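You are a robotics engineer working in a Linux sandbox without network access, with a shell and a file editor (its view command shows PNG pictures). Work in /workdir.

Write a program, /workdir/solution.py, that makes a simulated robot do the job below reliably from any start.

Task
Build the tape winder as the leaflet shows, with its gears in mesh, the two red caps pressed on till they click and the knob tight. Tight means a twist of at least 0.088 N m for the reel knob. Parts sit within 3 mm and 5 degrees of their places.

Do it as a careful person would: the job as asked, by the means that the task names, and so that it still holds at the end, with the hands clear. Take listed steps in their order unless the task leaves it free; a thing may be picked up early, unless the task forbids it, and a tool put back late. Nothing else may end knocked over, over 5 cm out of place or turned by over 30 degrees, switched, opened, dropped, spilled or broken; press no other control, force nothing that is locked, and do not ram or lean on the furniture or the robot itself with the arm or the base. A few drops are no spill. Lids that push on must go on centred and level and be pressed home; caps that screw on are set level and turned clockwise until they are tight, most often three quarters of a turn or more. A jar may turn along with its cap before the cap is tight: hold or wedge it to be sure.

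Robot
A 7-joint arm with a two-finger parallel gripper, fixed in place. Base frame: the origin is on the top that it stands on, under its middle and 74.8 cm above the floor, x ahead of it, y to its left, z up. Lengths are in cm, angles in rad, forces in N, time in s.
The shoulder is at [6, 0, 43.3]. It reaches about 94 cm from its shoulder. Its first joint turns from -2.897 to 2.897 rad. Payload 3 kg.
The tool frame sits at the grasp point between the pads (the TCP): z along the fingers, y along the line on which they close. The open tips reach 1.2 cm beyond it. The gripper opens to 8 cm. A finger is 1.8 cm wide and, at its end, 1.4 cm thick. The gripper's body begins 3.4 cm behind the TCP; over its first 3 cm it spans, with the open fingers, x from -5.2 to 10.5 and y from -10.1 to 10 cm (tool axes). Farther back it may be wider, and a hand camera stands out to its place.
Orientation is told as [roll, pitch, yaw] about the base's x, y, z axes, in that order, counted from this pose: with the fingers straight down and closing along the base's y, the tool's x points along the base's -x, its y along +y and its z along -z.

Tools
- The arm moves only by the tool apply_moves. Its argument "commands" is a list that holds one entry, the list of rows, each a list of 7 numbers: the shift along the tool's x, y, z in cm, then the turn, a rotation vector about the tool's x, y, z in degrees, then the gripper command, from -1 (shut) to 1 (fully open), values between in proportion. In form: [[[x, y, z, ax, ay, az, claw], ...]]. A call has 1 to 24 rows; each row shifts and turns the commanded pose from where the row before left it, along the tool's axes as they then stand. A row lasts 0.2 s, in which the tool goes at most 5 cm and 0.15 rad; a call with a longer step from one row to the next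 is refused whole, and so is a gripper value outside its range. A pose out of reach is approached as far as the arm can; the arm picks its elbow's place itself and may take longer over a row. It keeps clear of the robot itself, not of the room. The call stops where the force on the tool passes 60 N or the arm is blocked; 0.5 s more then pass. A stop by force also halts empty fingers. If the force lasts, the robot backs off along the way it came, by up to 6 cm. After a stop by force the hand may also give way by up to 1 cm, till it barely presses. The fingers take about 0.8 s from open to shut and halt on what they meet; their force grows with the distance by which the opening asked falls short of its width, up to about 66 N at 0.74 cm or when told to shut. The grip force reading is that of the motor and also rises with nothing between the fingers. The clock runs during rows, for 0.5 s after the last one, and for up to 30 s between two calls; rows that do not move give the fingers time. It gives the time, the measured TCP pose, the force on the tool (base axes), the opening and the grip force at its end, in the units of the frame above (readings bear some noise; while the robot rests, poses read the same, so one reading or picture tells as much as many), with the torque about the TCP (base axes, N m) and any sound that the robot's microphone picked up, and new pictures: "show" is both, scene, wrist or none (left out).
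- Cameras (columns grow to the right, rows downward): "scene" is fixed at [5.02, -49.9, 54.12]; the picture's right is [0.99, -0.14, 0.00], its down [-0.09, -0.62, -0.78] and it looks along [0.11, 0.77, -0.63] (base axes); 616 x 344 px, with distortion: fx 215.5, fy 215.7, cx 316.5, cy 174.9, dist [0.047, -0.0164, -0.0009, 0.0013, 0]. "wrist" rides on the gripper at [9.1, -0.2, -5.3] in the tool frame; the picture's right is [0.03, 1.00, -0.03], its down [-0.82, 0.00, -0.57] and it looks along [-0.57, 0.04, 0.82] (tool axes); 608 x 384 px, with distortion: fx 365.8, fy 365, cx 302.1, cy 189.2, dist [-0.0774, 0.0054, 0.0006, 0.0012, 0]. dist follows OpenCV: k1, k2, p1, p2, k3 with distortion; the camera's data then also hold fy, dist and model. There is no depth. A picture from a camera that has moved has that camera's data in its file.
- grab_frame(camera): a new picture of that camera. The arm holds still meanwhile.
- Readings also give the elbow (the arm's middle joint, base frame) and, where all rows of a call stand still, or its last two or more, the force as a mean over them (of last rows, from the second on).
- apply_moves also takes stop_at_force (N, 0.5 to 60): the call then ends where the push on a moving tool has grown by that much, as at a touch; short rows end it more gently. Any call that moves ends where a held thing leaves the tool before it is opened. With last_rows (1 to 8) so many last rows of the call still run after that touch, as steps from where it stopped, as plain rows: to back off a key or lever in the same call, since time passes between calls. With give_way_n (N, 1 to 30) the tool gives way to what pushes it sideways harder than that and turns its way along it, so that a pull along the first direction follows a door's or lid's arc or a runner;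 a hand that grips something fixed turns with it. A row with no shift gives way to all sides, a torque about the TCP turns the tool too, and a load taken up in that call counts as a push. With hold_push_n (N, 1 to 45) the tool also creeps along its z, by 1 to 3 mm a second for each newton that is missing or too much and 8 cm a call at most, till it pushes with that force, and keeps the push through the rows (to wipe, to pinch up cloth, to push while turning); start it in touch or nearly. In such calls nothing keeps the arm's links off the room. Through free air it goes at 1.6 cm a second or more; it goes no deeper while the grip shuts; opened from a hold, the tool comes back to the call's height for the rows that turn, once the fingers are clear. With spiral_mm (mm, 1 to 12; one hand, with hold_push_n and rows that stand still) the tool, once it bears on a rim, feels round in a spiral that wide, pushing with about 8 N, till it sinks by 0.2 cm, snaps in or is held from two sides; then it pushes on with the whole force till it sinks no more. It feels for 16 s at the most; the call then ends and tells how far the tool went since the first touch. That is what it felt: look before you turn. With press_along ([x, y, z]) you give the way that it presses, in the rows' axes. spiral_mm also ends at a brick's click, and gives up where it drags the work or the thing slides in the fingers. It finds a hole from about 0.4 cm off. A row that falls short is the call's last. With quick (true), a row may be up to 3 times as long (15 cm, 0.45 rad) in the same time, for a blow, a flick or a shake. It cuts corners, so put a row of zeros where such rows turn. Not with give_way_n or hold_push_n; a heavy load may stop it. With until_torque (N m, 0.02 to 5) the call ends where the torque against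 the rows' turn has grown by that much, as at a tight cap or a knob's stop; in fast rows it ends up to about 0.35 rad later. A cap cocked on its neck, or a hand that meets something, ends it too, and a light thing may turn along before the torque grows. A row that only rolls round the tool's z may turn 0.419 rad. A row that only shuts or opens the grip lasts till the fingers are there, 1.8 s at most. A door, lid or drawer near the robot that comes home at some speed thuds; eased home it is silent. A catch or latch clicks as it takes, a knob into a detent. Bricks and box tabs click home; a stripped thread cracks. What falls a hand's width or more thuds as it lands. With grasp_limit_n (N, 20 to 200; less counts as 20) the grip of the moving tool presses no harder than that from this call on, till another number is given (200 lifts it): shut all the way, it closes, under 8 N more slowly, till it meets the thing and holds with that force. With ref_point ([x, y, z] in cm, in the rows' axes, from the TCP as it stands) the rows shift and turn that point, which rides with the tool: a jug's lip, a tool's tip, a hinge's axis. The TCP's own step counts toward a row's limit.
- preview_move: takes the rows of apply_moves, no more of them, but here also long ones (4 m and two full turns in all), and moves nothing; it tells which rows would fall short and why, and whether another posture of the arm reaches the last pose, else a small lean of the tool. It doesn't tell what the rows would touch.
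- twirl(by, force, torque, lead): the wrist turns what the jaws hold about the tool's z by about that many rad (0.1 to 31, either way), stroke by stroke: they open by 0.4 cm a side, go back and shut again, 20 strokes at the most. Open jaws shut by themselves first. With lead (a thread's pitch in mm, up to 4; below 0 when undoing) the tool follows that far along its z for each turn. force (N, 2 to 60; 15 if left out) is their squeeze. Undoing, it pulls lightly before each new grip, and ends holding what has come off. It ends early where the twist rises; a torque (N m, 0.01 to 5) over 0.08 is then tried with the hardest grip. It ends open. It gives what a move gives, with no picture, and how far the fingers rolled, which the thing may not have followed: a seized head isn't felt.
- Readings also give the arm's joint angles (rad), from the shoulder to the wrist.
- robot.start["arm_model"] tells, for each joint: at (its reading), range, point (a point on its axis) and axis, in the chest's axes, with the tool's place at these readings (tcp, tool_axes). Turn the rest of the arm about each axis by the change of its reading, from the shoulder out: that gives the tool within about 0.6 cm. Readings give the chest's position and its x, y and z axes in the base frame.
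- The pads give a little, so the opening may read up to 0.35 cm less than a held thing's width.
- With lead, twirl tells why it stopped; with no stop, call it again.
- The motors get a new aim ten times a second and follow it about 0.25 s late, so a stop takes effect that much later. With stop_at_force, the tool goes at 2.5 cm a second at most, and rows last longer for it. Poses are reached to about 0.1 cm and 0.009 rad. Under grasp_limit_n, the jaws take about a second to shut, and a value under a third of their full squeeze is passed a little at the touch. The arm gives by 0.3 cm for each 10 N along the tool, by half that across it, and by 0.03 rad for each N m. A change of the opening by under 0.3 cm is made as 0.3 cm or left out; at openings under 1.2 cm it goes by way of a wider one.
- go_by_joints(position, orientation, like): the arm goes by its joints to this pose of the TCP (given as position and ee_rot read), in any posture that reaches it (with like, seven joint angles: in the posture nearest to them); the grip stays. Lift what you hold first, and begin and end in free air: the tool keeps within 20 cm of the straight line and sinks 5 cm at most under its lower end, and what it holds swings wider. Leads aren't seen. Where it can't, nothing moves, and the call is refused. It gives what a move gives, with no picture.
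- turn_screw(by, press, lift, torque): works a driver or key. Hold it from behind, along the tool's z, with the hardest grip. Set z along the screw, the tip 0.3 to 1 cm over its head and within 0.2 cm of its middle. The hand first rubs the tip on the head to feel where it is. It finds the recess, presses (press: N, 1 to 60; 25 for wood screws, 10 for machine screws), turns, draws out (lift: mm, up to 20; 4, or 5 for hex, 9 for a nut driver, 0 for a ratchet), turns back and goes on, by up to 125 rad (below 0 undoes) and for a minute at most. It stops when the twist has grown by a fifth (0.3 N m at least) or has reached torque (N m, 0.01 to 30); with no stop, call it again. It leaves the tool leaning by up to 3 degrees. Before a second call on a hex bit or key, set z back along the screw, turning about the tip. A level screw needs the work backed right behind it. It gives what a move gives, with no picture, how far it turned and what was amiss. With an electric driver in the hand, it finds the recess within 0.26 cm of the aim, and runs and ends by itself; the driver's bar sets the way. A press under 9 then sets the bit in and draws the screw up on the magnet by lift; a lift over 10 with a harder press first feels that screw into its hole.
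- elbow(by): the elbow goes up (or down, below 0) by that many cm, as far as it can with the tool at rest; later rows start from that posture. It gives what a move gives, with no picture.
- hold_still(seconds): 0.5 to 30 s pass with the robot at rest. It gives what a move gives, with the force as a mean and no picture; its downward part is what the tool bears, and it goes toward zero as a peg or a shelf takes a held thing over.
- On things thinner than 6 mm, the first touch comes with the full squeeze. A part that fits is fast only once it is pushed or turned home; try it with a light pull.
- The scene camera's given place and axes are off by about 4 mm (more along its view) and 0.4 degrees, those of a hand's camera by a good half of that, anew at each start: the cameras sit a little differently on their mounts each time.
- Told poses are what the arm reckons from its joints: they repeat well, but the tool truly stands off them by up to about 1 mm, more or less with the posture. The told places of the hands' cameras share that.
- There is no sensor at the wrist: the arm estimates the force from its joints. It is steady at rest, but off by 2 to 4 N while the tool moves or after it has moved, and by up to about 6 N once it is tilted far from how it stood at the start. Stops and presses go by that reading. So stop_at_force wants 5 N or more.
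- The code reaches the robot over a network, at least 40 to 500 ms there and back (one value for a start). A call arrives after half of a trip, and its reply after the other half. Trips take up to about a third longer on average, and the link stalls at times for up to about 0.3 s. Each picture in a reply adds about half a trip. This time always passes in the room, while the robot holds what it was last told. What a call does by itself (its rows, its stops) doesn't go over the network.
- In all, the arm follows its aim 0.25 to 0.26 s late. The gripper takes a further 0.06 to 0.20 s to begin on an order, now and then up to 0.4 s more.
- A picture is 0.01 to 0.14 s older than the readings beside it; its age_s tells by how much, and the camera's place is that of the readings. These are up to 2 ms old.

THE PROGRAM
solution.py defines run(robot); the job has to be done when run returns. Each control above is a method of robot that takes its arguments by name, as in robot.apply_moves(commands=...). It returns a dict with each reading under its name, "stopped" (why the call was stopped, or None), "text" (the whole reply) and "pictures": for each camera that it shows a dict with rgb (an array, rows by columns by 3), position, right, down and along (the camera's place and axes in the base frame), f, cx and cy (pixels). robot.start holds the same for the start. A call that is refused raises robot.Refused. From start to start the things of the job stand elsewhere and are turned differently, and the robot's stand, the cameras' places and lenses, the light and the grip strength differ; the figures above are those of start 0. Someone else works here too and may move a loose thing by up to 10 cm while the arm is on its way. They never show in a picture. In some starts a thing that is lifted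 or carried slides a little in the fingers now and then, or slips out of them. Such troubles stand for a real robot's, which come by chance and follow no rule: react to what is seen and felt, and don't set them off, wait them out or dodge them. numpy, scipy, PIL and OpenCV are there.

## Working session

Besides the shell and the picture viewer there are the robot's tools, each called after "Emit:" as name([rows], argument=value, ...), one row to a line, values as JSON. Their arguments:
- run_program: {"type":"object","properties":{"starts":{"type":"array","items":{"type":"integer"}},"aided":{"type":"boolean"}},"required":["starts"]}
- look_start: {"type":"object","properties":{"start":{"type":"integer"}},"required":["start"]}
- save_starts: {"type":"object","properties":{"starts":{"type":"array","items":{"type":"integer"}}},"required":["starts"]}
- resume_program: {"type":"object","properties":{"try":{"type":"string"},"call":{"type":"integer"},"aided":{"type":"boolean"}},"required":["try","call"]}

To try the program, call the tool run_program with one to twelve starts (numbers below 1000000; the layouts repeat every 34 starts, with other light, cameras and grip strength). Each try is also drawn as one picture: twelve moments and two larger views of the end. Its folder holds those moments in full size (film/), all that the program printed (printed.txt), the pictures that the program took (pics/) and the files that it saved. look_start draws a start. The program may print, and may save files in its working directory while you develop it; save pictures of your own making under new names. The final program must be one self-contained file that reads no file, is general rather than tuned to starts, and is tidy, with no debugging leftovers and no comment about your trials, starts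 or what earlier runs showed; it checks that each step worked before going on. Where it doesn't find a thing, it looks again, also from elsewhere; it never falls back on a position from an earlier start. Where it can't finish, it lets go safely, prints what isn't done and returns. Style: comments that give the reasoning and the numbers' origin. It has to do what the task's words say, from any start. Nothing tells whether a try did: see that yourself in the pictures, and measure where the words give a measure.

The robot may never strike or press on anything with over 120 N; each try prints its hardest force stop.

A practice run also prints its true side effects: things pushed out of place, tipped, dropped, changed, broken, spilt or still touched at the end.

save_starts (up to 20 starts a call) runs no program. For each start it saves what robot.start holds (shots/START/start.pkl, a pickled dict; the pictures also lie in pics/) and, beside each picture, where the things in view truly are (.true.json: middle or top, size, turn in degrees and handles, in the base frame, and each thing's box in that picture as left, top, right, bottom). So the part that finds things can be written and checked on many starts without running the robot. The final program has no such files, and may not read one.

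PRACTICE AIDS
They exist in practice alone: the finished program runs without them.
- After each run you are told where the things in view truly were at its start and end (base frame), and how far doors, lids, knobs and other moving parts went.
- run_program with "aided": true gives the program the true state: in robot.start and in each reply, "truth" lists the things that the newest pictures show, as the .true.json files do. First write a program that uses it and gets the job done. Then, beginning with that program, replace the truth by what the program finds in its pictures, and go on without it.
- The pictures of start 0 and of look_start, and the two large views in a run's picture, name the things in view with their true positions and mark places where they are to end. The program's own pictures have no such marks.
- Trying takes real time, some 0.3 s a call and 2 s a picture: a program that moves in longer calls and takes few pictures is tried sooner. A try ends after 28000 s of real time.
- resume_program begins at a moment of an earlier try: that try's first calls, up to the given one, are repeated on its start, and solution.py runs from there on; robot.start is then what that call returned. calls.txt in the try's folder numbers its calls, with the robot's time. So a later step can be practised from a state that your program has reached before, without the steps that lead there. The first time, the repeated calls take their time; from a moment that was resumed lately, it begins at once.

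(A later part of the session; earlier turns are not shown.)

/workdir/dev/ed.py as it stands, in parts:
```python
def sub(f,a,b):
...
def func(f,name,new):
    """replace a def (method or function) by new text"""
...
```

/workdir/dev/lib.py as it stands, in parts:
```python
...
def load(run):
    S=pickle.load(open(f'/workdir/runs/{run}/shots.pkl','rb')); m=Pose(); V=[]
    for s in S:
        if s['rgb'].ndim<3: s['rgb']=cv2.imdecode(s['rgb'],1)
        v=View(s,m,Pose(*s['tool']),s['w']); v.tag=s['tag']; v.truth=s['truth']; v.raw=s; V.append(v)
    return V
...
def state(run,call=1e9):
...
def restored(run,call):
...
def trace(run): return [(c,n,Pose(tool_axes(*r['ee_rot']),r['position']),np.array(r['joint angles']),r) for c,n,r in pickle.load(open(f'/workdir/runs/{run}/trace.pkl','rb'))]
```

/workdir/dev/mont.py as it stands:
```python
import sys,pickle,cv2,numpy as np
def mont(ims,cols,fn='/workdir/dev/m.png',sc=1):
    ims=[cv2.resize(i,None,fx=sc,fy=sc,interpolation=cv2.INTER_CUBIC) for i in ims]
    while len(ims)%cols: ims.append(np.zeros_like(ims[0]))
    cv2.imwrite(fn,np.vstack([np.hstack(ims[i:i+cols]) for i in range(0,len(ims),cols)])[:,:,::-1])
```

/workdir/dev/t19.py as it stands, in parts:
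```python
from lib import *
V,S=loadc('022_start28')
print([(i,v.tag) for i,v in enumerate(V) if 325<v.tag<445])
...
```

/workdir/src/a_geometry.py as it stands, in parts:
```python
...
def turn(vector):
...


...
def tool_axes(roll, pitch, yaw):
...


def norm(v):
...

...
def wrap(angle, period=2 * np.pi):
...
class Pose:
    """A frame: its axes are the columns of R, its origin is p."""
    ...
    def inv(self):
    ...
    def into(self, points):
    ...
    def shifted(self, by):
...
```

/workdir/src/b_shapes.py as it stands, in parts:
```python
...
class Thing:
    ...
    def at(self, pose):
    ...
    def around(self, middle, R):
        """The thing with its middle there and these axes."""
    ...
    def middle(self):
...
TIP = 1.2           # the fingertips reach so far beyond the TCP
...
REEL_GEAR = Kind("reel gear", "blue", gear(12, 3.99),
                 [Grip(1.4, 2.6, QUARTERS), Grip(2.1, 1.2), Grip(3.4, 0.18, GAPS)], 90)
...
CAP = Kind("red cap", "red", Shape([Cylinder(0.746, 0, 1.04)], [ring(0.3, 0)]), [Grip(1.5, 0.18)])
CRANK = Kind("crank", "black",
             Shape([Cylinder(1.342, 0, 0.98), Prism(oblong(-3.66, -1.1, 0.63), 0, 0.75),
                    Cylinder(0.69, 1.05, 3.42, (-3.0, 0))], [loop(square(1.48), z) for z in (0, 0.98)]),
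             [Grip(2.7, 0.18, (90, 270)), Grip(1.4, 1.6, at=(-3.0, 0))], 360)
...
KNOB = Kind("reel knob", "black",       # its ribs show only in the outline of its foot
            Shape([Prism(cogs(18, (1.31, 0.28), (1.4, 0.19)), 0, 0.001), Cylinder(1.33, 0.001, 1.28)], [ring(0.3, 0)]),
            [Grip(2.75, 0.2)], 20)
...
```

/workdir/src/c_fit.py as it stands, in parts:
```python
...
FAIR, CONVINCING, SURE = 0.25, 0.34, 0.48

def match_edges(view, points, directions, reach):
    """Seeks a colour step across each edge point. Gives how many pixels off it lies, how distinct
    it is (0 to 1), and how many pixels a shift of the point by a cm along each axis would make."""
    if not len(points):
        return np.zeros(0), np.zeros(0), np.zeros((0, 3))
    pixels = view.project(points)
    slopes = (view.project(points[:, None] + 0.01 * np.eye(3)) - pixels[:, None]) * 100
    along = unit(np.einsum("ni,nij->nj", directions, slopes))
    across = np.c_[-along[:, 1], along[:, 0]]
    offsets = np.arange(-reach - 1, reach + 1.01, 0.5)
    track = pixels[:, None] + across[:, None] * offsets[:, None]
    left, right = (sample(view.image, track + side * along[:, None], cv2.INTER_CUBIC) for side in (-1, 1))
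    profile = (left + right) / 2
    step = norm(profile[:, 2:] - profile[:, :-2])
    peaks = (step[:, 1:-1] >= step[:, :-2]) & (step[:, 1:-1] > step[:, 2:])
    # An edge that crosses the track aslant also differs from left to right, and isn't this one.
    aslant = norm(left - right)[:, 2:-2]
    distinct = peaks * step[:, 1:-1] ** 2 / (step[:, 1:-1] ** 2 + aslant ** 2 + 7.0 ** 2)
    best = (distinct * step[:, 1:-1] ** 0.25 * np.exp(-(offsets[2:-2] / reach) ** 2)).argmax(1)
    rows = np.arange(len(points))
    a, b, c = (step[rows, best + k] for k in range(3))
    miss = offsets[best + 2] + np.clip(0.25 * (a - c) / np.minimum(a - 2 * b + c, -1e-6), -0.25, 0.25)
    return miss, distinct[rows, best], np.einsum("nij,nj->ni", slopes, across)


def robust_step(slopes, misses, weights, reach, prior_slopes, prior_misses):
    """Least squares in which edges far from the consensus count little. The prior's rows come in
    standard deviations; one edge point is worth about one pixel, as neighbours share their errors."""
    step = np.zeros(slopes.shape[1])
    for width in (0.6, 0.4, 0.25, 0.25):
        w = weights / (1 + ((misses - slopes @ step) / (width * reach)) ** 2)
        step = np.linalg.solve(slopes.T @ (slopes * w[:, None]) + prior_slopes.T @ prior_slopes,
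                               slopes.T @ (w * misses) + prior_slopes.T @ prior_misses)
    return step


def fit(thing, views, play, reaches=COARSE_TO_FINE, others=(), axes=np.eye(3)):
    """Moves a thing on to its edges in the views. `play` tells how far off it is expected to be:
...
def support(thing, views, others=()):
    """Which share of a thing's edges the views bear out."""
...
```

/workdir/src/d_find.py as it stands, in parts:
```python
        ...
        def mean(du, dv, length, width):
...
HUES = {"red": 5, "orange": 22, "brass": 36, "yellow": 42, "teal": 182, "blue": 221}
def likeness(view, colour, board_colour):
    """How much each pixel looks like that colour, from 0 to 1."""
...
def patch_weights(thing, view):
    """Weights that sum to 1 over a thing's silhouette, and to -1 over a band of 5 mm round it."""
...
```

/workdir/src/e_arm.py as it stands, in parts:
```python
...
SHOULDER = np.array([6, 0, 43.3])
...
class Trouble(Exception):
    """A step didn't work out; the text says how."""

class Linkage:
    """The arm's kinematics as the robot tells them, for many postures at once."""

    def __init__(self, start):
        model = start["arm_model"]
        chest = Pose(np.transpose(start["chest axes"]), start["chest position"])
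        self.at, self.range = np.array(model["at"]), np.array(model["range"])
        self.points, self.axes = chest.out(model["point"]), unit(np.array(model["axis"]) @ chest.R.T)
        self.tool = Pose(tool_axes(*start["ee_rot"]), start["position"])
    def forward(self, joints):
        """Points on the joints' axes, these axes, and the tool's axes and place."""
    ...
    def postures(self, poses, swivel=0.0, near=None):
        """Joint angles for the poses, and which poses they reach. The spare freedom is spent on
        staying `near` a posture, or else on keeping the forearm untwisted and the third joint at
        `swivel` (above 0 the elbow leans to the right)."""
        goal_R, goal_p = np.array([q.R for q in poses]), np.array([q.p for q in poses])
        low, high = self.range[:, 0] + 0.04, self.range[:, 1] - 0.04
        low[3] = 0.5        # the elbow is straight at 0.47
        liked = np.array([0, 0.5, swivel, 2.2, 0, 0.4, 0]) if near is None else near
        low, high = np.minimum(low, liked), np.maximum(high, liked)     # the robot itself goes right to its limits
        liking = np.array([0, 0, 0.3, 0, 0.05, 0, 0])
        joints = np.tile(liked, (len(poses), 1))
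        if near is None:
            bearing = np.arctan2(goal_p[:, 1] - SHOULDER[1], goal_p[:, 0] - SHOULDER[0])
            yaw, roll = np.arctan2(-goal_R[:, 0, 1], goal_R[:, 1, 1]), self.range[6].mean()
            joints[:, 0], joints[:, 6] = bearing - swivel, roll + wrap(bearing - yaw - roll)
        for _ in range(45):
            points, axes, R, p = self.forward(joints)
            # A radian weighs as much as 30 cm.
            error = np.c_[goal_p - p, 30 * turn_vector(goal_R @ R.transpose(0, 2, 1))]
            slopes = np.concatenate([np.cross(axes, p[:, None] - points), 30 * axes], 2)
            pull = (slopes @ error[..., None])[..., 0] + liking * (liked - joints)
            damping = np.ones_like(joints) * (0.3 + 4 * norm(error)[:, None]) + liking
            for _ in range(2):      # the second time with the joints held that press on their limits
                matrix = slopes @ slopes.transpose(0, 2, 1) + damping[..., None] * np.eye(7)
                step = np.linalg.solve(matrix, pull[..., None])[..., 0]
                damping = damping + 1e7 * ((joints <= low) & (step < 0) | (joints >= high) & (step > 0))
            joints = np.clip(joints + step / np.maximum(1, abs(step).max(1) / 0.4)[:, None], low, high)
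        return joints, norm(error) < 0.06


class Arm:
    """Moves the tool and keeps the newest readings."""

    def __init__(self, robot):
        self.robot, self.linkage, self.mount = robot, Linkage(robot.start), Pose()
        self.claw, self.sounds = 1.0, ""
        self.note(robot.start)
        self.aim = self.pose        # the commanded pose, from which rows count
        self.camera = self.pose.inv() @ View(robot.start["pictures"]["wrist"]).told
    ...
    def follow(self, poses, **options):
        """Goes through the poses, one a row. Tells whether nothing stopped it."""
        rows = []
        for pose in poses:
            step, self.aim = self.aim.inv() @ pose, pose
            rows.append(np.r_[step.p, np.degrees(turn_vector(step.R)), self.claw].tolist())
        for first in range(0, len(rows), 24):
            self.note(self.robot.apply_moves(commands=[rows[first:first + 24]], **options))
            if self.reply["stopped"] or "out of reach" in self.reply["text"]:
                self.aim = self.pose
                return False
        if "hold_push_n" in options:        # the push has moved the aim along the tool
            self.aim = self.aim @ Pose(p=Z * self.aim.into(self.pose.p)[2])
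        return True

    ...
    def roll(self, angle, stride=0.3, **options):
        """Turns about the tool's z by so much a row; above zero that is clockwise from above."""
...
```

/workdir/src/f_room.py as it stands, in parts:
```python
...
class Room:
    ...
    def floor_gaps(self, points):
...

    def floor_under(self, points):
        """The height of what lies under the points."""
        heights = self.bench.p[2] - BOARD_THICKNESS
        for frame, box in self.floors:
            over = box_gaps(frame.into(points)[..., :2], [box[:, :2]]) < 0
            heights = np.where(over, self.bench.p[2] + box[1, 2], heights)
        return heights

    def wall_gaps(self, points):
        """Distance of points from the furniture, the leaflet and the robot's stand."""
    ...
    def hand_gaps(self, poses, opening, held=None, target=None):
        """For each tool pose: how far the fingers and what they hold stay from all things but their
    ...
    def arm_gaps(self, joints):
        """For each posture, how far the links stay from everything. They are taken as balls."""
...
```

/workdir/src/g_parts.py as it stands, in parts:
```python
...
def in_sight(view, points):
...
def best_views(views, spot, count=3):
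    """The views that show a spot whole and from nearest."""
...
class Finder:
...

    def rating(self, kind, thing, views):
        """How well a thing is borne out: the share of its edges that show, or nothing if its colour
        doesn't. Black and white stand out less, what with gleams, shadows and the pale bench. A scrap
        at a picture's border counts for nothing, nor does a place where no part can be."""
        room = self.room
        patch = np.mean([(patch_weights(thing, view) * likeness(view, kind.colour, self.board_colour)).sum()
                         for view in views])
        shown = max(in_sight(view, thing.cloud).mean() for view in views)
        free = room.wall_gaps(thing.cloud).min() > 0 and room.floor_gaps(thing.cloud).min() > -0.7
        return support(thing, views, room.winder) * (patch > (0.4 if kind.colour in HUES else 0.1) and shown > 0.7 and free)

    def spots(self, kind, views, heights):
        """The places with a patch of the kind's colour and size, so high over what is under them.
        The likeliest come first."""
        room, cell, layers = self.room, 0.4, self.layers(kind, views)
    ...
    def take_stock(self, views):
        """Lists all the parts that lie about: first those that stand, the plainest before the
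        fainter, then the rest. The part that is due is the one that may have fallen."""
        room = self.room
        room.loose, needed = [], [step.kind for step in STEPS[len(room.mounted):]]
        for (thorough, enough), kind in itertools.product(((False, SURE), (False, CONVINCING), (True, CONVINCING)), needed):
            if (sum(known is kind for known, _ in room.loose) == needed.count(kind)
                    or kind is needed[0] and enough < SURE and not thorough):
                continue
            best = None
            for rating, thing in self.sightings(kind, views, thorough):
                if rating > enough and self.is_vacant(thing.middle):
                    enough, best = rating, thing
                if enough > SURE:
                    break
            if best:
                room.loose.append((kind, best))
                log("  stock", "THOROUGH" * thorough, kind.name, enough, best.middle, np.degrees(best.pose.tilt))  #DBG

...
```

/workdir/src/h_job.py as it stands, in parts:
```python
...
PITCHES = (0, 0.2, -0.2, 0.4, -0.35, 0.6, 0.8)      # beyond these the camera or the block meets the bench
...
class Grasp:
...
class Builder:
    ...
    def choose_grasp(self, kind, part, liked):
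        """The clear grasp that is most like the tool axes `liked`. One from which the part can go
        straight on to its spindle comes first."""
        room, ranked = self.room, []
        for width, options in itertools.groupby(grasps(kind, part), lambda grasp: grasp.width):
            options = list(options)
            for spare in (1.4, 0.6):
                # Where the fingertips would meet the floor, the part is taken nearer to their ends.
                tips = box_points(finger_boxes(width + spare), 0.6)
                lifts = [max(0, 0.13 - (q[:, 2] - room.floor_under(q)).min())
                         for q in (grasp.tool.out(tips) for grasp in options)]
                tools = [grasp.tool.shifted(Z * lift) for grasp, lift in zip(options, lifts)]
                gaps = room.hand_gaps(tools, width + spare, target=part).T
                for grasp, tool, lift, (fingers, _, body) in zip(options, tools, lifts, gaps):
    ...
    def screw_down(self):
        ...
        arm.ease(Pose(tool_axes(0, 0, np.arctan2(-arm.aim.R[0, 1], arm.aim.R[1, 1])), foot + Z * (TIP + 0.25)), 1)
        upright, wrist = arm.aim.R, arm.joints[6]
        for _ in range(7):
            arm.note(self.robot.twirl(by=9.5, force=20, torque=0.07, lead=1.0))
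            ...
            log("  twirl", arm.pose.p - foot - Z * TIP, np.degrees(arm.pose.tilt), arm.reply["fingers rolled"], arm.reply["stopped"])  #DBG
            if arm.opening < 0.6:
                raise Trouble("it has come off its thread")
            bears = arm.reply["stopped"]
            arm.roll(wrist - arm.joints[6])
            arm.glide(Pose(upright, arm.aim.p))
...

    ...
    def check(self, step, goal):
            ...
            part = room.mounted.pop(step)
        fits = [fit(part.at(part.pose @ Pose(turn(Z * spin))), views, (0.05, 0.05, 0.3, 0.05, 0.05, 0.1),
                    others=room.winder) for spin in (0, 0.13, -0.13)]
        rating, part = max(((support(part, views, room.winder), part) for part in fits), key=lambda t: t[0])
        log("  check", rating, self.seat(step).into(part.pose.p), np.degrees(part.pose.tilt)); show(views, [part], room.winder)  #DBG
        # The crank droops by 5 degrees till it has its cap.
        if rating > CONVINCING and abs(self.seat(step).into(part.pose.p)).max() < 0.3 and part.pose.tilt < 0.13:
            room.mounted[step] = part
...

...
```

```bash
cd /workdir/dev && cat > t23.py <<'E'
from lib import *
import os,lib
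src=open('/workdir/src/c_fit.py').read()
runs=[r for r in sorted(os.listdir('/workdir/runs')) if r[:3] in('025',)]+['022_start2','022_start19','022_start22']
def setT(T):
    exec(src[src.index('def match_edges'):src.index('def robust_step')].replace('7.0 ** 2','%f ** 2'%T),lib.__dict__)
for run in runs:
    V,B=restored(run,30); vs=V[:12]
    g=[np.median(norm(v.image[:,1:]-v.image[:,:-1])) for v in vs]; hi=np.mean([np.percentile(norm(v.image[:,1:]-v.image[:,:-1]),99) for v in vs])
    out=[]
    for T in (7,4.5,3):
        setT(T); row=[]
        for kind in (REEL_GEAR,KNOB,CRANK):
            t=[t for k,t in B.room.loose if k is kind][0]; bv=best_views(vs,t.middle)
            true=support(t,bv); false=[]
            for k,o in B.room.loose:
                if k is not kind and (k.colour==kind.colour): false.append(support(fit(t.around(o.middle,t.pose.R),best_views(vs,o.middle),(.3,.3,.3,.1,.1,.2)),best_views(vs,o.middle)))
            false.append(support(fit(t.around(t.middle,turn(X*1.5)@t.pose.R),bv,[.3]*6),bv))
            empty=support(fit(t.at(t.pose.shifted(B.room.bench.R[:,0]*-4)),bv,[.3]*6),bv)
            row.append('%.2f/%.2f/%.2f'%(true,max(false),empty))
        out.append(' '.join(row))
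    print(run[4:].ljust(8),'n %.1f hi %2.0f I %3.0f'%(np.mean(g),hi,np.mean([v.image.mean() for v in vs])),' | '.join(out).replace('0.','.'))
E
python3 t23.py
```

```text
start11  n 2.0 hi 33 I  98 .42/.17/.06 .47/.33/.09 .51/.14/.07 | .46/.19/.10 .50/.36/.13 .55/.16/.09 | .47/.27/.15 .51/.37/.17 .57/.17/.13
start14  n 0.9 hi 46 I 129 .59/.12/.06 .52/.47/.11 .64/.19/.09 | .61/.13/.07 .54/.48/.16 .67/.21/.11 | .63/.14/.08 .55/.48/.16 .68/.22/.13
start15  n 0.9 hi 33 I  97 .46/.09/.03 .47/.34/.06 .42/.13/.07 | .50/.11/.04 .50/.35/.08 .48/.13/.09 | .52/.13/.06 .51/.36/.09 .51/.15/.11
start17  n 1.0 hi 37 I 105 .46/.11/.06 .48/.34/.07 .56/.13/.08 | .49/.12/.07 .50/.35/.09 .59/.15/.10 | .50/.12/.09 .52/.36/.12 .61/.16/.11
start18  n 1.7 hi 39 I  97 .51/.13/.07 .51/.60/.08 .53/.16/.10 | .54/.15/.09 .53/.59/.11 .57/.19/.13 | .55/.16/.12 .53/.61/.14 .59/.20/.16
start20  n 2.2 hi 44 I 111 .57/.13/.09 .51/.36/.09 .62/.17/.09 | .60/.14/.12 .53/.38/.11 .66/.18/.13 | .61/.16/.15 .54/.39/.15 .67/.20/.16
start21  n 1.5 hi 36 I 100 .49/.11/.05 .48/.43/.06 .59/.24/.08 | .53/.13/.08 .51/.40/.10 .62/.26/.11 | .55/.15/.11 .52/.38/.12 .64/.28/.14
start24  n 1.7 hi 38 I  95 .52/.13/.08 .47/.45/.05 .56/.15/.07 | .55/.15/.11 .49/.46/.09 .61/.19/.10 | .56/.16/.14 .50/.47/.12 .63/.22/.14
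start25  n 0.8 hi 34 I 115 .36/.13/.05 .40/.23/.02 .51/.16/.07 | .39/.14/.08 .42/.25/.03 .55/.15/.10 | .40/.14/.10 .44/.26/.04 .57/.15/.12
start28  n 0.8 hi 36 I  94 .53/.14/.05 .44/.59/.04 .54/.19/.03 | .55/.15/.06 .47/.62/.07 .59/.21/.04 | .56/.15/.08 .48/.60/.05 .62/.22/.05
start8   n 2.2 hi 36 I 109 .41/.13/.08 .44/.34/.08 .47/.20/.08 | .44/.14/.12 .45/.36/.12 .50/.23/.13 | .45/.16/.15 .46/.37/.15 .52/.25/.17
start9   n 2.3 hi 42 I 105 .55/.16/.15 .46/.38/.11 .58/.29/.10 | .58/.18/.17 .47/.40/.17 .62/.19/.15 | .59/.20/.18 .48/.42/.19 .63/.18/.17
start2   n 1.7 hi 32 I  98 .43/.12/.07 .44/.37/.05 .48/.14/.06 | .46/.14/.09 .46/.38/.09 .54/.17/.10 | .48/.15/.13 .48/.39/.13 .57/.19/.13
start19  n 1.4 hi 38 I 114 .45/.14/.06 .43/.34/.05 .54/.14/.08 | .47/.17/.09 .46/.29/.08 .58/.18/.10 | .49/.18/.12 .48/.37/.13 .59/.21/.11
start22  n 0.9 hi 36 I 100 .46/.16/.03 .47/.38/.06 .57/.14/.06 | .49/.16/.05 .49/.39/.08 .60/.15/.09 | .50/.19/.09 .50/.40/.10 .62/.16/.12
```

```bash
cd /workdir/dev && cat > tr.py <<'E'
from lib import *
for a in sys.argv[1:]:
    run,a,b=a.split(':'); a,b=int(a),int(b); V,B=restored(run,a); room=B.room; print(run,room.bench.into(SHOULDER))
    for c,n,P,q,r in trace(run):
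        if a<=c<=b: print(c,n[:5],P.p,np.array(r['ee_rot']),q,'arm %.1f'%room.arm_gaps(q[None])[0],'elb',room.bench.into(B.arm.linkage.forward(q[None])[0][0,3])[1:],'F',r['wrist_force'],r['gripper_width'])
E
python3 tr.py 025_start11:82:104 025_start15:190:212 025_start21:29:42
```

```text
025_start11 [-45.23  -8.82  43.29]
83 apply [54.29 17.54  9.98] [-0.   -0.01  0.18] [ 0.29  0.57  0.04  2.29 -0.1   0.27  0.25] arm 8.7 elb [-5.63 65.35] F [-1.1, 1.1, -0.7] 2.32
85 apply [54.3  17.53 10.  ] [-0.   -0.01  0.18] [ 0.29  0.57  0.04  2.29 -0.1   0.26  0.25] arm 8.7 elb [-5.68 65.35] F [-1.4, 1.2, -0.5] 4.93
86 apply [54.24 17.5  11.18] [-0.   -0.01  0.18] [ 0.29  0.54  0.04  2.31 -0.1   0.28  0.24] arm 8.9 elb [-5.81 66.18] F [-0.1, 1.3, -2.0] 4.93
87 go_by [22.14 14.19 11.34] [ 0.   -0.2   2.83] [ 0.33  0.27  0.55  2.97  1.36  0.04 -3.32] arm 6.3 elb [-2.13 71.84] F [-0.3, 1.8, -1.0] 4.93
88 apply [22.12 14.16  6.87] [-0.   -0.2   2.84] [ 1.55  0.54 -0.52  2.83  1.85  0.48 -3.63] arm -7.4 elb [12.48 66.64] F [-0.9, 1.0, -0.3] 4.93
90 apply [24.3  16.12 14.38] [ 0.   -0.2   2.84] [ 1.62  0.1  -0.73  3.    1.08  0.29 -3.02] arm 4.4 elb [-0.13 74.07] F [-0.6, 0.2, -2.3] 4.93
91 go_by [21.66 20.96 14.36] [ 0.   -0.2   2.84] [ 0.34  0.11  0.66  3.    0.85  0.17 -2.68] arm 6.0 elb [-2.16 73.98] F [-0.8, 1.2, -2.4] 4.93
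92 apply [19.84 18.54  8.91] [-0.   -0.2   2.84] [ 0.13  0.55  0.8   2.96  0.96 -0.25 -2.91] arm 6.6 elb [-3.93 67.31] F [-1.3, -0.1, -1.0] 4.93
94 apply [19.83 18.53  8.92] [-0.   -0.2   2.84] [ 0.13  0.55  0.8   2.96  0.96 -0.25 -2.9 ] arm 6.6 elb [-3.89 67.33] F [-1.2, 0.0, -1.1] 4.93
95 apply [22.05 14.12  6.85] [-0.   -0.2   2.84] [-0.    0.63  0.68  2.97  0.8  -0.32 -3.  ] arm 3.5 elb [-7.92 64.95] F [-1.8, 1.3, -1.5] 4.93
96 apply [22.11 14.15  3.47] [ 0.   -0.2   2.84] [-0.    0.83  0.62  2.89  0.77 -0.44 -3.06] arm 2.8 elb [-9.03 59.74] F [-2.4, 1.6, 0.6] 4.93
97 apply [21.89 14.23  1.99] [ 0.   -0.2   2.83] [ 0.    0.89  0.59  2.86  0.74 -0.47 -3.05] arm 2.7 elb [-9.25 57.73] F [-0.9, 0.0, -0.1] 4.93
98 apply [21.68 14.25  1.46] [-0.01 -0.2   2.84] [-0.01  0.93  0.58  2.86  0.7  -0.51 -3.05] arm 2.3 elb [-9.75 56.59] F [-0.9, 0.4, 0.0] 4.93
99 apply [21.68 14.26  1.46] [-0.01 -0.2   2.84] [-0.01  0.93  0.58  2.86  0.7  -0.51 -3.05] arm 2.3 elb [-9.76 56.53] F [-0.9, 0.3, 0.1] 3.44
100 apply [22.14 14.16  3.44] [-0.   -0.2   2.84] [-0.01  0.83  0.62  2.89  0.78 -0.45 -3.07] arm 2.8 elb [-9.31 59.57] F [-1.7, 0.8, -2.5] 3.44
101 apply [22.07 14.13  8.98] [ 0.   -0.2   2.83] [-0.01  0.5   0.74  3.01  0.88 -0.21 -3.01] arm 4.8 elb [-7.11 68.12] F [-0.4, 0.1, -2.4] 3.44
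102 go_by [42.84  5.33  9.02] [ 0.   -0.2   2.79] [ 0.09  0.43  0.06  2.62  0.26  0.27 -2.9 ] arm 13.1 elb [-10.05  68.47] F [-0.5, 1.2, -2.3] 3.44
103 apply [42.89  5.33  7.01] [ 0.   -0.2   2.79] [ 0.08  0.51  0.07  2.59  0.26  0.23 -2.91] arm 13.4 elb [-10.44  66.94] F [-1.2, 1.2, 0.4] 3.44
104 apply [42.93  5.33  2.06] [ 0.   -0.2   2.79] [ 0.05  0.68  0.09  2.52  0.25  0.13 -2.92] arm 9.7 elb [-11.36  62.72] F [-0.7, 1.1, 0.3] 3.44
025_start15 [-45.1  -8.7  43. ]
190 apply [ 46.31 -35.2    8.29] [-0.   -0.01 -0.85] [-0.8   0.65  0.06  2.2  -0.15  0.28  0.25] arm 9.9 elb [-6.82 63.07] F [-0.4, -0.5, 0.3] 2.15
191 apply [ 46.31 -35.21   5.6 ] [-0.   -0.01 -0.85] [-0.79  0.73  0.05  2.17 -0.15  0.24  0.25] arm 9.6 elb [-6.6  61.11] F [-3.9, 5.1, 6.0] 2.15
192 apply [ 46.3 -35.2   5.6] [-0.01 -0.01 -0.85] [-0.78  0.73  0.04  2.17 -0.15  0.23  0.25] arm 9.6 elb [-6.54 61.11] F [0.4, 0.4, -0.2] 3.04
193 apply [ 46.36 -35.31   7.81] [-0.   -0.01 -0.85] [-0.79  0.67  0.05  2.19 -0.15  0.27  0.24] arm 9.8 elb [-6.75 62.71] F [-0.3, 0.0, -2.4] 3.04
195 apply [ 49.29 -38.65   7.88] [-0.01 -0.01 -0.85] [-0.8   0.74  0.06  2.03 -0.13  0.37  0.22] arm 9.9 elb [-6.9  60.87] F [-0.2, 1.2, -1.1] 3.04
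197 apply [ 49.28 -38.63   7.89] [-0.   -0.01 -0.85] [-0.8   0.74  0.06  2.03 -0.13  0.36  0.22] arm 9.9 elb [-6.9  60.87] F [-0.1, 1.2, -1.0] 2.74
198 apply [ 49.28 -38.62  14.27] [-0.   -0.02 -0.85] [-0.81  0.58  0.08  2.1  -0.11  0.45  0.2 ] arm 10.2 elb [-7.2  64.98] F [-3.1, -1.3, -1.0] 2.74
199 go_by [ 21.83 -15.09  14.68] [-0.    0.2   0.26] [-0.97  0.38  0.6   2.76  2.15 -0.41 -2.81] arm 9.3 elb [-6.19 69.92] F [-0.2, 0.1, 0.5] 2.74
200 apply [ 21.91 -15.09   7.14] [0.   0.2  0.26] [-0.08  0.58 -0.15  2.74  1.94 -0.01 -2.42] arm -3.2 elb [ 7.2 64.9] F [-1.0, -0.8, -0.3] 2.74
202 apply [ 21.86 -15.13  11.62] [0.   0.2  0.26] [ 0.1   0.33 -0.34  3.    1.18  0.02 -1.67] arm 0.1 elb [ 3.91 70.46] F [-0.3, -0.4, 0.7] 2.74
203 go_by [ 26.29 -13.94  11.65] [0.   0.2  0.26] [-1.42  0.29  0.58  2.9  -1.33  0.35  0.21] arm 10.5 elb [-13.36  71.31] F [0.4, -1.2, -0.1] 2.74
204 apply [ 26.23 -13.98   9.13] [0.   0.2  0.26] [-1.37  0.42  0.5   2.83 -1.53  0.38  0.38] arm 10.4 elb [-14.95  68.86] F [-0.1, 0.3, -1.1] 2.74
206 apply [ 26.22 -13.96   9.15] [0.   0.2  0.26] [-1.37  0.42  0.5   2.83 -1.53  0.38  0.38] arm 10.4 elb [-14.94  68.88] F [-0.1, 0.2, -1.1] 2.74
207 apply [ 21.89 -15.07   7.16] [0.   0.2  0.26] [-1.41  0.49  0.37  2.82 -1.81  0.38  0.5 ] arm 8.5 elb [-17.7   67.27] F [1.3, -0.7, -0.6] 2.74
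208 apply [ 21.89 -15.16   6.12] [-0.01  0.2   0.26] [-1.43  0.54  0.38  2.8  -1.87  0.41  0.55] arm 8.5 elb [-18.63  66.11] F [-1.3, -0.5, -0.7] 2.74
209 apply [ 21.51 -15.3    3.82] [0.   0.21 0.26] [-1.42  0.64  0.36  2.74 -1.95  0.45  0.6 ] arm 7.8 elb [-19.84  63.68] F [1.1, -1.2, -0.9] 2.74
210 apply [ 21.33 -15.24   3.43] [-0.01  0.2   0.26] [-1.43  0.66  0.35  2.74 -1.98  0.45  0.64] arm 7.3 elb [-20.23  63.22] F [-0.1, -1.9, -0.7] 2.74
211 apply [ 21.33 -15.23   3.44] [-0.01  0.2   0.26] [-1.43  0.66  0.35  2.74 -1.99  0.45  0.64] arm 7.3 elb [-20.23  63.22] F [-0.6, -0.5, 2.4] 1.32
212 apply [ 21.92 -15.11   6.15] [-0.01  0.2   0.26] [-1.41  0.54  0.38  2.8  -1.87  0.4   0.55] arm 8.6 elb [-18.34  66.18] F [-0.9, -1.3, 0.1] 1.32
025_start21 [-47.75  -2.97  42.8 ]
29 go_by [ 29.95 -28.1   11.18] [-0.01  0.   -1.02] [-1.59  0.45  0.49  2.64 -1.15  0.23  1.02] arm 13.8 elb [-10.62  68.1 ] F [0.7, -0.1, -1.8] 2.75
31 apply [ 29.95 -28.08  11.17] [-0.01  0.   -1.03] [-1.59  0.45  0.49  2.64 -1.15  0.23  1.02] arm 13.8 elb [-10.64  68.08] F [0.6, -0.1, -1.6] 2.75
32 go_by [ 27.66 -24.25   7.25] [-0.    0.   -1.03] [-0.92  0.52  0.23  2.77  0.75 -0.17 -0.43] arm 1.9 elb [ 1.39 66.29] F [-0.1, -0.1, -1.9] 2.75
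33 apply [ 27.69 -24.16   6.15] [-0.    0.   -1.03] [-0.94  0.56  0.26  2.75  0.74 -0.2  -0.43] arm 2.3 elb [ 1.  65.2] F [0.6, 0.0, 0.5] 2.75
34 apply [ 27.61 -24.19   4.83] [ 0.   -0.01 -1.02] [-1.03  0.64  0.34  2.71  0.83 -0.28 -0.55] arm 3.7 elb [-0.37 63.44] F [0.0, -0.4, 0.5] 2.75
35 apply [ 27.61 -24.17   4.3 ] [-0.    0.   -1.03] [-1.01  0.66  0.33  2.69  0.84 -0.27 -0.55] arm 3.4 elb [-0.08 63.01] F [-0.4, -0.5, 1.2] 2.75
36 apply [ 27.64 -24.14   4.27] [-0.    0.   -1.03] [-1.01  0.66  0.33  2.69  0.84 -0.27 -0.55] arm 3.3 elb [-0.07 63.01] F [-0.6, -0.5, 0.9] 1.37
37 apply [ 27.66 -24.17   6.16] [-0.    0.   -1.03] [-0.96  0.57  0.29  2.72  0.87 -0.21 -0.55] arm 2.3 elb [ 0.96 65.08] F [-0.2, 0.2, -0.9] 1.37
38 apply [ 27.62 -24.17  11.72] [ 0.    0.   -1.03] [-0.62  0.31 -0.02  2.82  0.85  0.01 -0.46] arm -0.5 elb [ 3.85 70.3 ] F [0.1, -0.3, -0.2] 1.37
39 go_by [ 30.11 -33.95  11.74] [ 0.    0.   -1.03] [-1.02  0.39  0.04  2.62 -0.12  0.14  0.16] arm 5.6 elb [-2.59 68.86] F [-0.7, -0.4, -0.1] 1.37
40 apply [ 30.1  -33.95  11.14] [ 0.    0.   -1.03] [-1.02  0.41  0.04  2.61 -0.12  0.12  0.16] arm 5.5 elb [-2.53 68.48] F [0.4, 0.4, 0.2] 1.37
41 apply [ 32.37 -37.73  15.19] [ 0.    0.   -1.03] [-1.05  0.34  0.07  2.51 -0.09  0.3   0.13] arm 5.9 elb [-2.85 69.8 ] F [-0.8, -0.2, -0.2] 1.37
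```

```bash
cd /workdir/dev && cat > t24.py <<'E'
from lib import *
import os,lib
src=open('/workdir/src/e_arm.py').read()
runs=[r for r in sorted(os.listdir('/workdir/runs')) if r[:3] in('025','022')]
data=[]
for run in runs:
    T=trace(run); s=state(run)
    for a,b in zip(T,T[1:]):
        if b[1]=='apply_moves' and norm(a[2].p-b[2].p)>3 and abs(a[3][4])>0.5: data.append((run,s['start'],a,b))
print(len(data)); data=data[::2]+[d for d in data if (d[0][4:],d[3][0]) in(('start11',88),('start15',200))]
for lik in ('[0, 0, 0.3, 0, 0.05, 0, 0]','[0.1]*7','[0.0]*7','[0,0,0,0,.1,0,0]'):
    exec(src[src.index('class Linkage'):src.index('class Arm')].replace('[0, 0, 0.3, 0, 0.05, 0, 0]',lik),lib.__dict__)
    E=[]
    for run,st,a,b in data:
        Lk=lib.Linkage(st); q,ok=Lk.postures([b[2]],near=a[3]); e=Lk.forward(np.array([q[0],b[3]]))[0][:,3]
        E.append(norm(e[0]-e[1]))
    E=np.array(E); print(lik,np.percentile(E,[50,90,97,100]),E[-2:])
E
python3 t24.py
```

```text
286
[0, 0, 0.3, 0, 0.05, 0, 0] [ 0.46  2.12  4.81 29.11] [26.97  3.67]
[0.1]*7 [ 0.18  0.54  3.15 27.57] [27.57  3.88]
[0.0]*7 [ 0.16  0.38  0.99 30.94] [30.94  0.36]
[0,0,0,0,.1,0,0] [ 0.87  2.59  7.67 33.99] [33.99  3.04]
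```

```bash
cd /workdir/dev && cat > e2.py <<'E'
from ed import *
sub('e','''        liking = np.array([0, 0, 0.3, 0, 0.05, 0, 0])
''','''        liking = np.array([0, 0, 0.3, 0, 0.05, 0, 0]) * (near is None)
''')
sub('e','''"""Joint angles for the poses, and which poses they reach. The spare freedom is spent on
        staying `near` a posture, or else on keeping the forearm untwisted and the third joint at
        `swivel` (above 0 the elbow leans to the right)."""''','''"""Joint angles for the poses, and which poses they reach. The spare freedom is spent on
        staying `near` a posture, as the robot does in rows, or else on keeping the forearm untwisted
        and the third joint at `swivel` (above 0 the elbow leans to the right)."""''')
sub('f','''    def floor_under(self, points):
        """The height of what lies under the points."""''','''    def floor_under(self, points, margin=0.0):
        """The height of what lies under the points, or within the margin beside them."""''')
sub('f','[box[:, :2]]) < 0','[box[:, :2]]) < margin')
func('h','grasps','''
def grasps(kind, part, board_yaw):
    """Yields the grasps on a part: the fingers along its axis, or pitched as the hand can be. For a
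    part close to a step, they also close along the board's edges and beside the pads' middle."""
    for number, grip in enumerate(kind.grips):
        for bearing in np.radians(grip.flats or range(0, 360, 15)) + (board_yaw - part.pose.yaw) * (not grip.flats):
            up = Z @ part.pose.R @ tool_axes(0, 0, bearing - np.pi / 2)
            plumb = np.arctan2(up[0], -up[2])       # the fingers' pitch when they lie along the axis
            if abs(up[1]) > (0.45 if part.pose.tilt < 0.6 else 0.14):
                continue
            leans = [0] * int(abs(plumb) < 0.8) + [wrap(pitch - plumb) for pitch in PITCHES]
            for lean, aside in itertools.product(leans, (0, 0.4, -0.4) if grip.width < 2.3 and grip.tips < 1 else (0,)):
                height = grip.tips * part.scale + max(TIP * np.cos(lean) + 0.9 * abs(np.sin(lean)), -0.3)
                at = [*np.multiply(grip.at, part.scale), height] + aside * turn(Z * bearing) @ Y
                yield Grasp(part.pose @ Pose(tool_axes(0, lean, bearing - np.pi / 2), at), grip.width * part.scale,
                            abs(lean) + abs(aside) / 2 + 0.4 * number)
''')
sub('h','itertools.groupby(grasps(kind, part), ','itertools.groupby(grasps(kind, part, room.bench.yaw), ')
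sub('h','room.floor_under(q)).min())','room.floor_under(q, 0.25)).min())')
sub('h','''        upright, wrist = arm.aim.R, arm.joints[6]
''','''        arm.roll(-2.6 - arm.joints[6])      # strokes from the wrist's middle would swing the elbow toward the shelves
        upright, wrist = arm.aim.R, arm.joints[6]
''')
sub('h','''            if arm.opening < 0.6:
                raise Trouble("it has come off its thread")
            bears = arm.reply["stopped"]
''','''            bears = "twist" in str(arm.reply["stopped"])
            if arm.opening < 0.6 or arm.reply["stopped"] and not bears:
                raise Trouble("the fingers can't turn it on")
''')
sub('h','''        fits = [fit(part.at(part.pose @ Pose(turn(Z * spin))), views, (0.05, 0.05, 0.3, 0.05, 0.05, 0.1),
                    others=room.winder) for spin in (0, 0.13, -0.13)]
''','''        # It may also have been left on a gear's teeth or square, or on the flange's hub.
        fits = [fit(part.at(part.pose @ Pose(turn(Z * spin), rise * Z)), views, (0.05, 0.05, 0.3, 0.05, 0.05, 0.1),
                    others=room.winder) for spin in (0, 0.13, -0.13) for rise in (0, 0.5, 0.9, 1.4)]
''')
sub('h','if rating > CONVINCING and abs(self.seat','if rating > FAIR and abs(self.seat')
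func('g','rating','''
    def rating(self, kind, thing, views):
        """How well a thing is borne out: the share of its edges that show, and its colour. A vivid
        one has to show and then counts too; black and white can get lost in gleams and shadows. A scrap
        at a picture's border counts for nothing, nor does a place where no part can be."""
        room = self.room
        if (max(in_sight(view, thing.cloud).mean() for view in views) < 0.7
                or room.wall_gaps(thing.cloud).min() < 0 or room.floor_gaps(thing.cloud).min() < -0.7):
            return 0
        edges = support(thing, views, room.winder)
        patch = np.mean([(patch_weights(thing, view) * likeness(view, kind.colour, self.board_colour)).sum()
                         for view in views])
        return (edges + 0.06) * (patch > 0.4) if kind.colour in HUES else edges * (patch > 0.1 or edges > SURE)
''')
sub('g','''        fainter, then the rest. The part that is due is the one that may have fallen."""''','''        fainter, then the rest. The part that is due is the one that may have fallen. The knob
        comes last of all, as the coil's core and the crank's hub look like it."""''')
sub('g','''        for (thorough, enough), kind in itertools.product(((False, SURE), (False, CONVINCING), (True, CONVINCING)), needed):
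''','''        searches = itertools.product(((False, SURE), (False, CONVINCING), (True, CONVINCING)), needed)
        for (thorough, enough), kind in sorted(searches, key=lambda search: search[1] is KNOB):
''')
E
python3 e2.py && cat t12.py | head -50; cat > t20.py <<'E'
from lib import *
for run,a in (('025_start9',359),('025_start20',283)):
    V,B=restored(run,a); room=B.room; t=[t for k,t in room.loose if k is CAP][0]
    for dy in (0,0.3):
        room.loose=[(k,x) for k,x in room.loose if k is not CAP]; p=t.at(t.pose.shifted(dy*room.bench.R[:,1])); room.loose.append((CAP,p))
        t0=time.time(); g=B.choose_grasp(CAP,p,tool_axes(0,0,-1)); print(time.time()-t0,room.bench.into(p.middle),room.bench.into(g.tool.p),g.detour,g.opening,np.degrees((room.bench.inv()@g.tool).yaw),room.hand_gaps([g.tool],g.opening)[:,0])
E
python3 t20.py
```

```text
# plans every layout with a kinematic arm
from lib import *
import lib
lib.log=lambda *a: None
def world(n):
    arm,room=kin(n); B=Builder.__new__(Builder); B.arm,B.room,B.failed=arm,room,[]; sc=room.base.scale
    w=get(n,'work board'); l=get(n,'leaflet')
    if w: c=room.bench.into(w['centre']); room.board=np.array([[*(c[:2]-np.array(w['size'][:2])/2),-.82],[*(c[:2]+np.array(w['size'][:2])/2),0]])
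    if l:
        P=room.bench.inv()@Pose(turn(Z*np.radians(l['yaw'])),l['centre']); P.p=P.out([0,-l['size'][1]/2-.4,0]); P.p[2]=-.82; room.leaflet,room.leaflet_width=P,l['size'][0]+2.5
    for t in L[n].values():
        if t['name'] in NAMES:
            k=NAMES[t['name']]; th=Thing(k.shape,Pose(),sc).around(np.array(t['centre']),turn(Z*np.radians(t['yaw'])))
            th.pose.p[2]=room.floor_under(th.cloud).max(); room.loose.append((k,th))
    return B
if __name__=='__main__':
  for n in eval(sys.argv[1]):
    B=world(n); arm,room=B.arm,B.room; txt=''; t0=time.time()
    for st in STEPS:
        k=st.kind
        try:
            for _ in range(3):
                c=[t for kk,t in room.loose if kk is k]
                if not c: txt+=' (no %s)'%k.name; break
                part=min(c,key=lambda t:norm(t.middle-room.base.middle)); o=part.middle-SHOULDER
                g=B.choose_grasp(k,part,tool_axes(0,0,np.arctan2(o[1],o[0])+.3)); arm.opening=g.opening
                assert room.travel(room.raised(g.before,5.5),g.joints),'way'
                B.side_look(); back=-g.tool.R[:,2]
                assert room.travel(g.before,g.joints),'before'
                assert arm.glide(g.tool),'down'
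                room.loose.remove((k,part)); room.held=part.at(arm.pose.inv()@part.pose); arm.opening=g.width; arm.glide(g.before)
                if g.detour: txt+=' %s %.2f;'%(k.name,g.detour); B.put_down(k)
                else:
                    B.go_over(st); a,q=arm.aim,arm.joints; B.side_look(); assert room.travel(a,q),'back'; break
        except (Trouble,AssertionError) as e: txt+=' FAIL %s %s;'%(k.name,e); room.loose=[x for x in room.loose if x[1] is not part]
        room.held=None; room.mounted[st]=Thing(k.shape,B.seat(st),room.base.scale)
    print(n,'%.0fs'%(time.time()-t0),txt,flush=True)
1.9979064464569092 [  4.59 -20.77  -0.36] [  4.6  -21.17   0.53] 0.2 2.8443802061088306 90.00044223825756 [0.71 0.13 3.6 ]
1.8873658180236816 [  4.59 -20.47  -0.36] [  4.6  -20.87   0.53] 0.2 2.8443802061088306 90.00044223825756 [0.71 0.13 3.6 ]
1.6536283493041992 [ -4.78 -20.79  -0.36] [ -4.79 -20.8    0.52] 0.0 2.9885455597088675 90.00060034851134 [0.7  0.13 3.41]
1.7008342742919922 [ -4.78 -20.49  -0.36] [ -4.79 -20.9    0.52] 0.2 2.9885455597088675 90.00060034851134 [0.7  0.13 3.42]
```

```bash
cd /workdir && ls && cat dev/build.sh && wc -l src/* && cat dev/debug.py
```

```text
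dev
pics
runs
shots
solution.py
src
start0
#!/bin/bash
cd /workdir
if [ $# = 0 ]; then cat src/[a-z]_*.py | grep -v '#DBG$' > solution.py; else cat src/[a-z]_*.py "$@" > solution.py; fi
python3 -c "import ast;ast.parse(open('solution.py').read())" && wc -l solution.py
  132 src/a_geometry.py
  300 src/b_shapes.py
  101 src/c_fit.py
  156 src/d_find.py
  142 src/e_arm.py
  227 src/f_room.py
  187 src/g_parts.py
  519 src/h_job.py
 1764 total


import pickle, time
TRACE=[]; SHOTS=[]; TILES=[]; CALLS=[0]; LOG=open('log.txt','w')
np.set_printoptions(precision=2,suppress=True,linewidth=200)
def log(*a):
    print('[%d]'%CALLS[0],*['%.3f'%x if isinstance(x,(float,np.floating)) else np.array(x) if isinstance(x,list) else x for x in a],file=LOG,flush=True)
def show(views,things,others=()):
    for v in views:
        im=v.rgb.copy()
        for t in things:
            for x,y in v.project(t.seen_edges(v,[o for o in others if o is not t])[0]): im[int(round(y)),int(round(x))]=(255,0,255)
        cv2.putText(im,'%d #%d'%(CALLS[0],getattr(v,'number',-1)),(5,20),0,.6,(255,255,0),2)
        cv2.imwrite('o%03d.png'%len(TILES),im[...,::-1]); TILES.append(1)
class Spy:
    def __init__(s,r): s.r=r; s.start=r.start; s.Refused=r.Refused
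    def __getattr__(s,n):
        def f(**k):
            try: o=getattr(s.r,n)(**k)
            except s.Refused as e: log('REFUSED',n,e); raise
            CALLS[0]+=1; s.last=o
            st=o.get('stopped')
            if 'position' in o: TRACE.append((CALLS[0],n,{k:o.get(k) for k in ('position','ee_rot','wrist_force','wrist_torque','gripper_width','gripper_force','joint angles','time_s')}))
            if o.get('heard') or (st and 'as was asked' not in st) or 'out of reach' in o['text']: log('   !',n,o.get('heard'),st,'out of reach' in o['text'],o.get('position'))
            return o
        return f
_look=Arm.look
def look(self):
    v=_look(self); o=self.robot.last; v.number=len(SHOTS)
    SHOTS.append(dict(o['pictures']['wrist'],tool=(self.pose.R,self.pose.p),w=self.opening,truth=o.get('truth'),tag=CALLS[0]))
    return v
Arm.look=look
STATES={}
def checkpoint(b):
    r=b.room; P=lambda p:(p.R,p.p)
    STATES[CALLS[0]]=dict(base=(P(r.base.pose),r.base.scale),bench=P(r.bench),board=r.board,leaflet=P(r.leaflet),lw=r.leaflet_width,mount=P(b.arm.mount),col=b.finder.board_colour,
        loose=[(KINDS.index(k),P(t.pose)) for k,t in r.loose],mounted=[(STEPS.index(s),P(t.pose)) for s,t in r.mounted.items()],aim=P(b.arm.aim),
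        start={k:b.robot.start[k] for k in ('arm_model','chest axes','chest position','ee_rot','position')})
    pickle.dump(STATES,open('states.pkl','wb'))
def restore(b,S):
    P=lambda p:Pose(*p); sc=S['base'][1]; b.arm.linkage=Linkage(S['start']); b.arm.mount=P(S['mount'])
    r=b.room=Room(b.arm,Thing(BASE,P(S['base'][0]),sc)); r.bench,r.board,r.leaflet,r.leaflet_width=P(S['bench']),S['board'],P(S['leaflet']),S['lw']
    r.loose=[(KINDS[k],Thing(KINDS[k].shape,P(p),sc)) for k,p in S['loose']]; r.mounted={STEPS[k]:Thing(STEPS[k].kind.shape,P(p),sc) for k,p in S['mounted']}
    b.finder=Finder(r,S['col']); b.arm.claw=b.arm.opening/4-1; b.robot.start.update(S['start'])
_run=run
def run(robot):
    t=time.time()
    try: _run(Spy(robot))
    finally:
        for s in SHOTS: s['rgb']=cv2.imencode('.png',s['rgb'])[1]
        pickle.dump(SHOTS,open('shots.pkl','wb')); pickle.dump(TRACE,open('trace.pkl','wb')); log('real',time.time()-t,'cpu',time.process_time())
```

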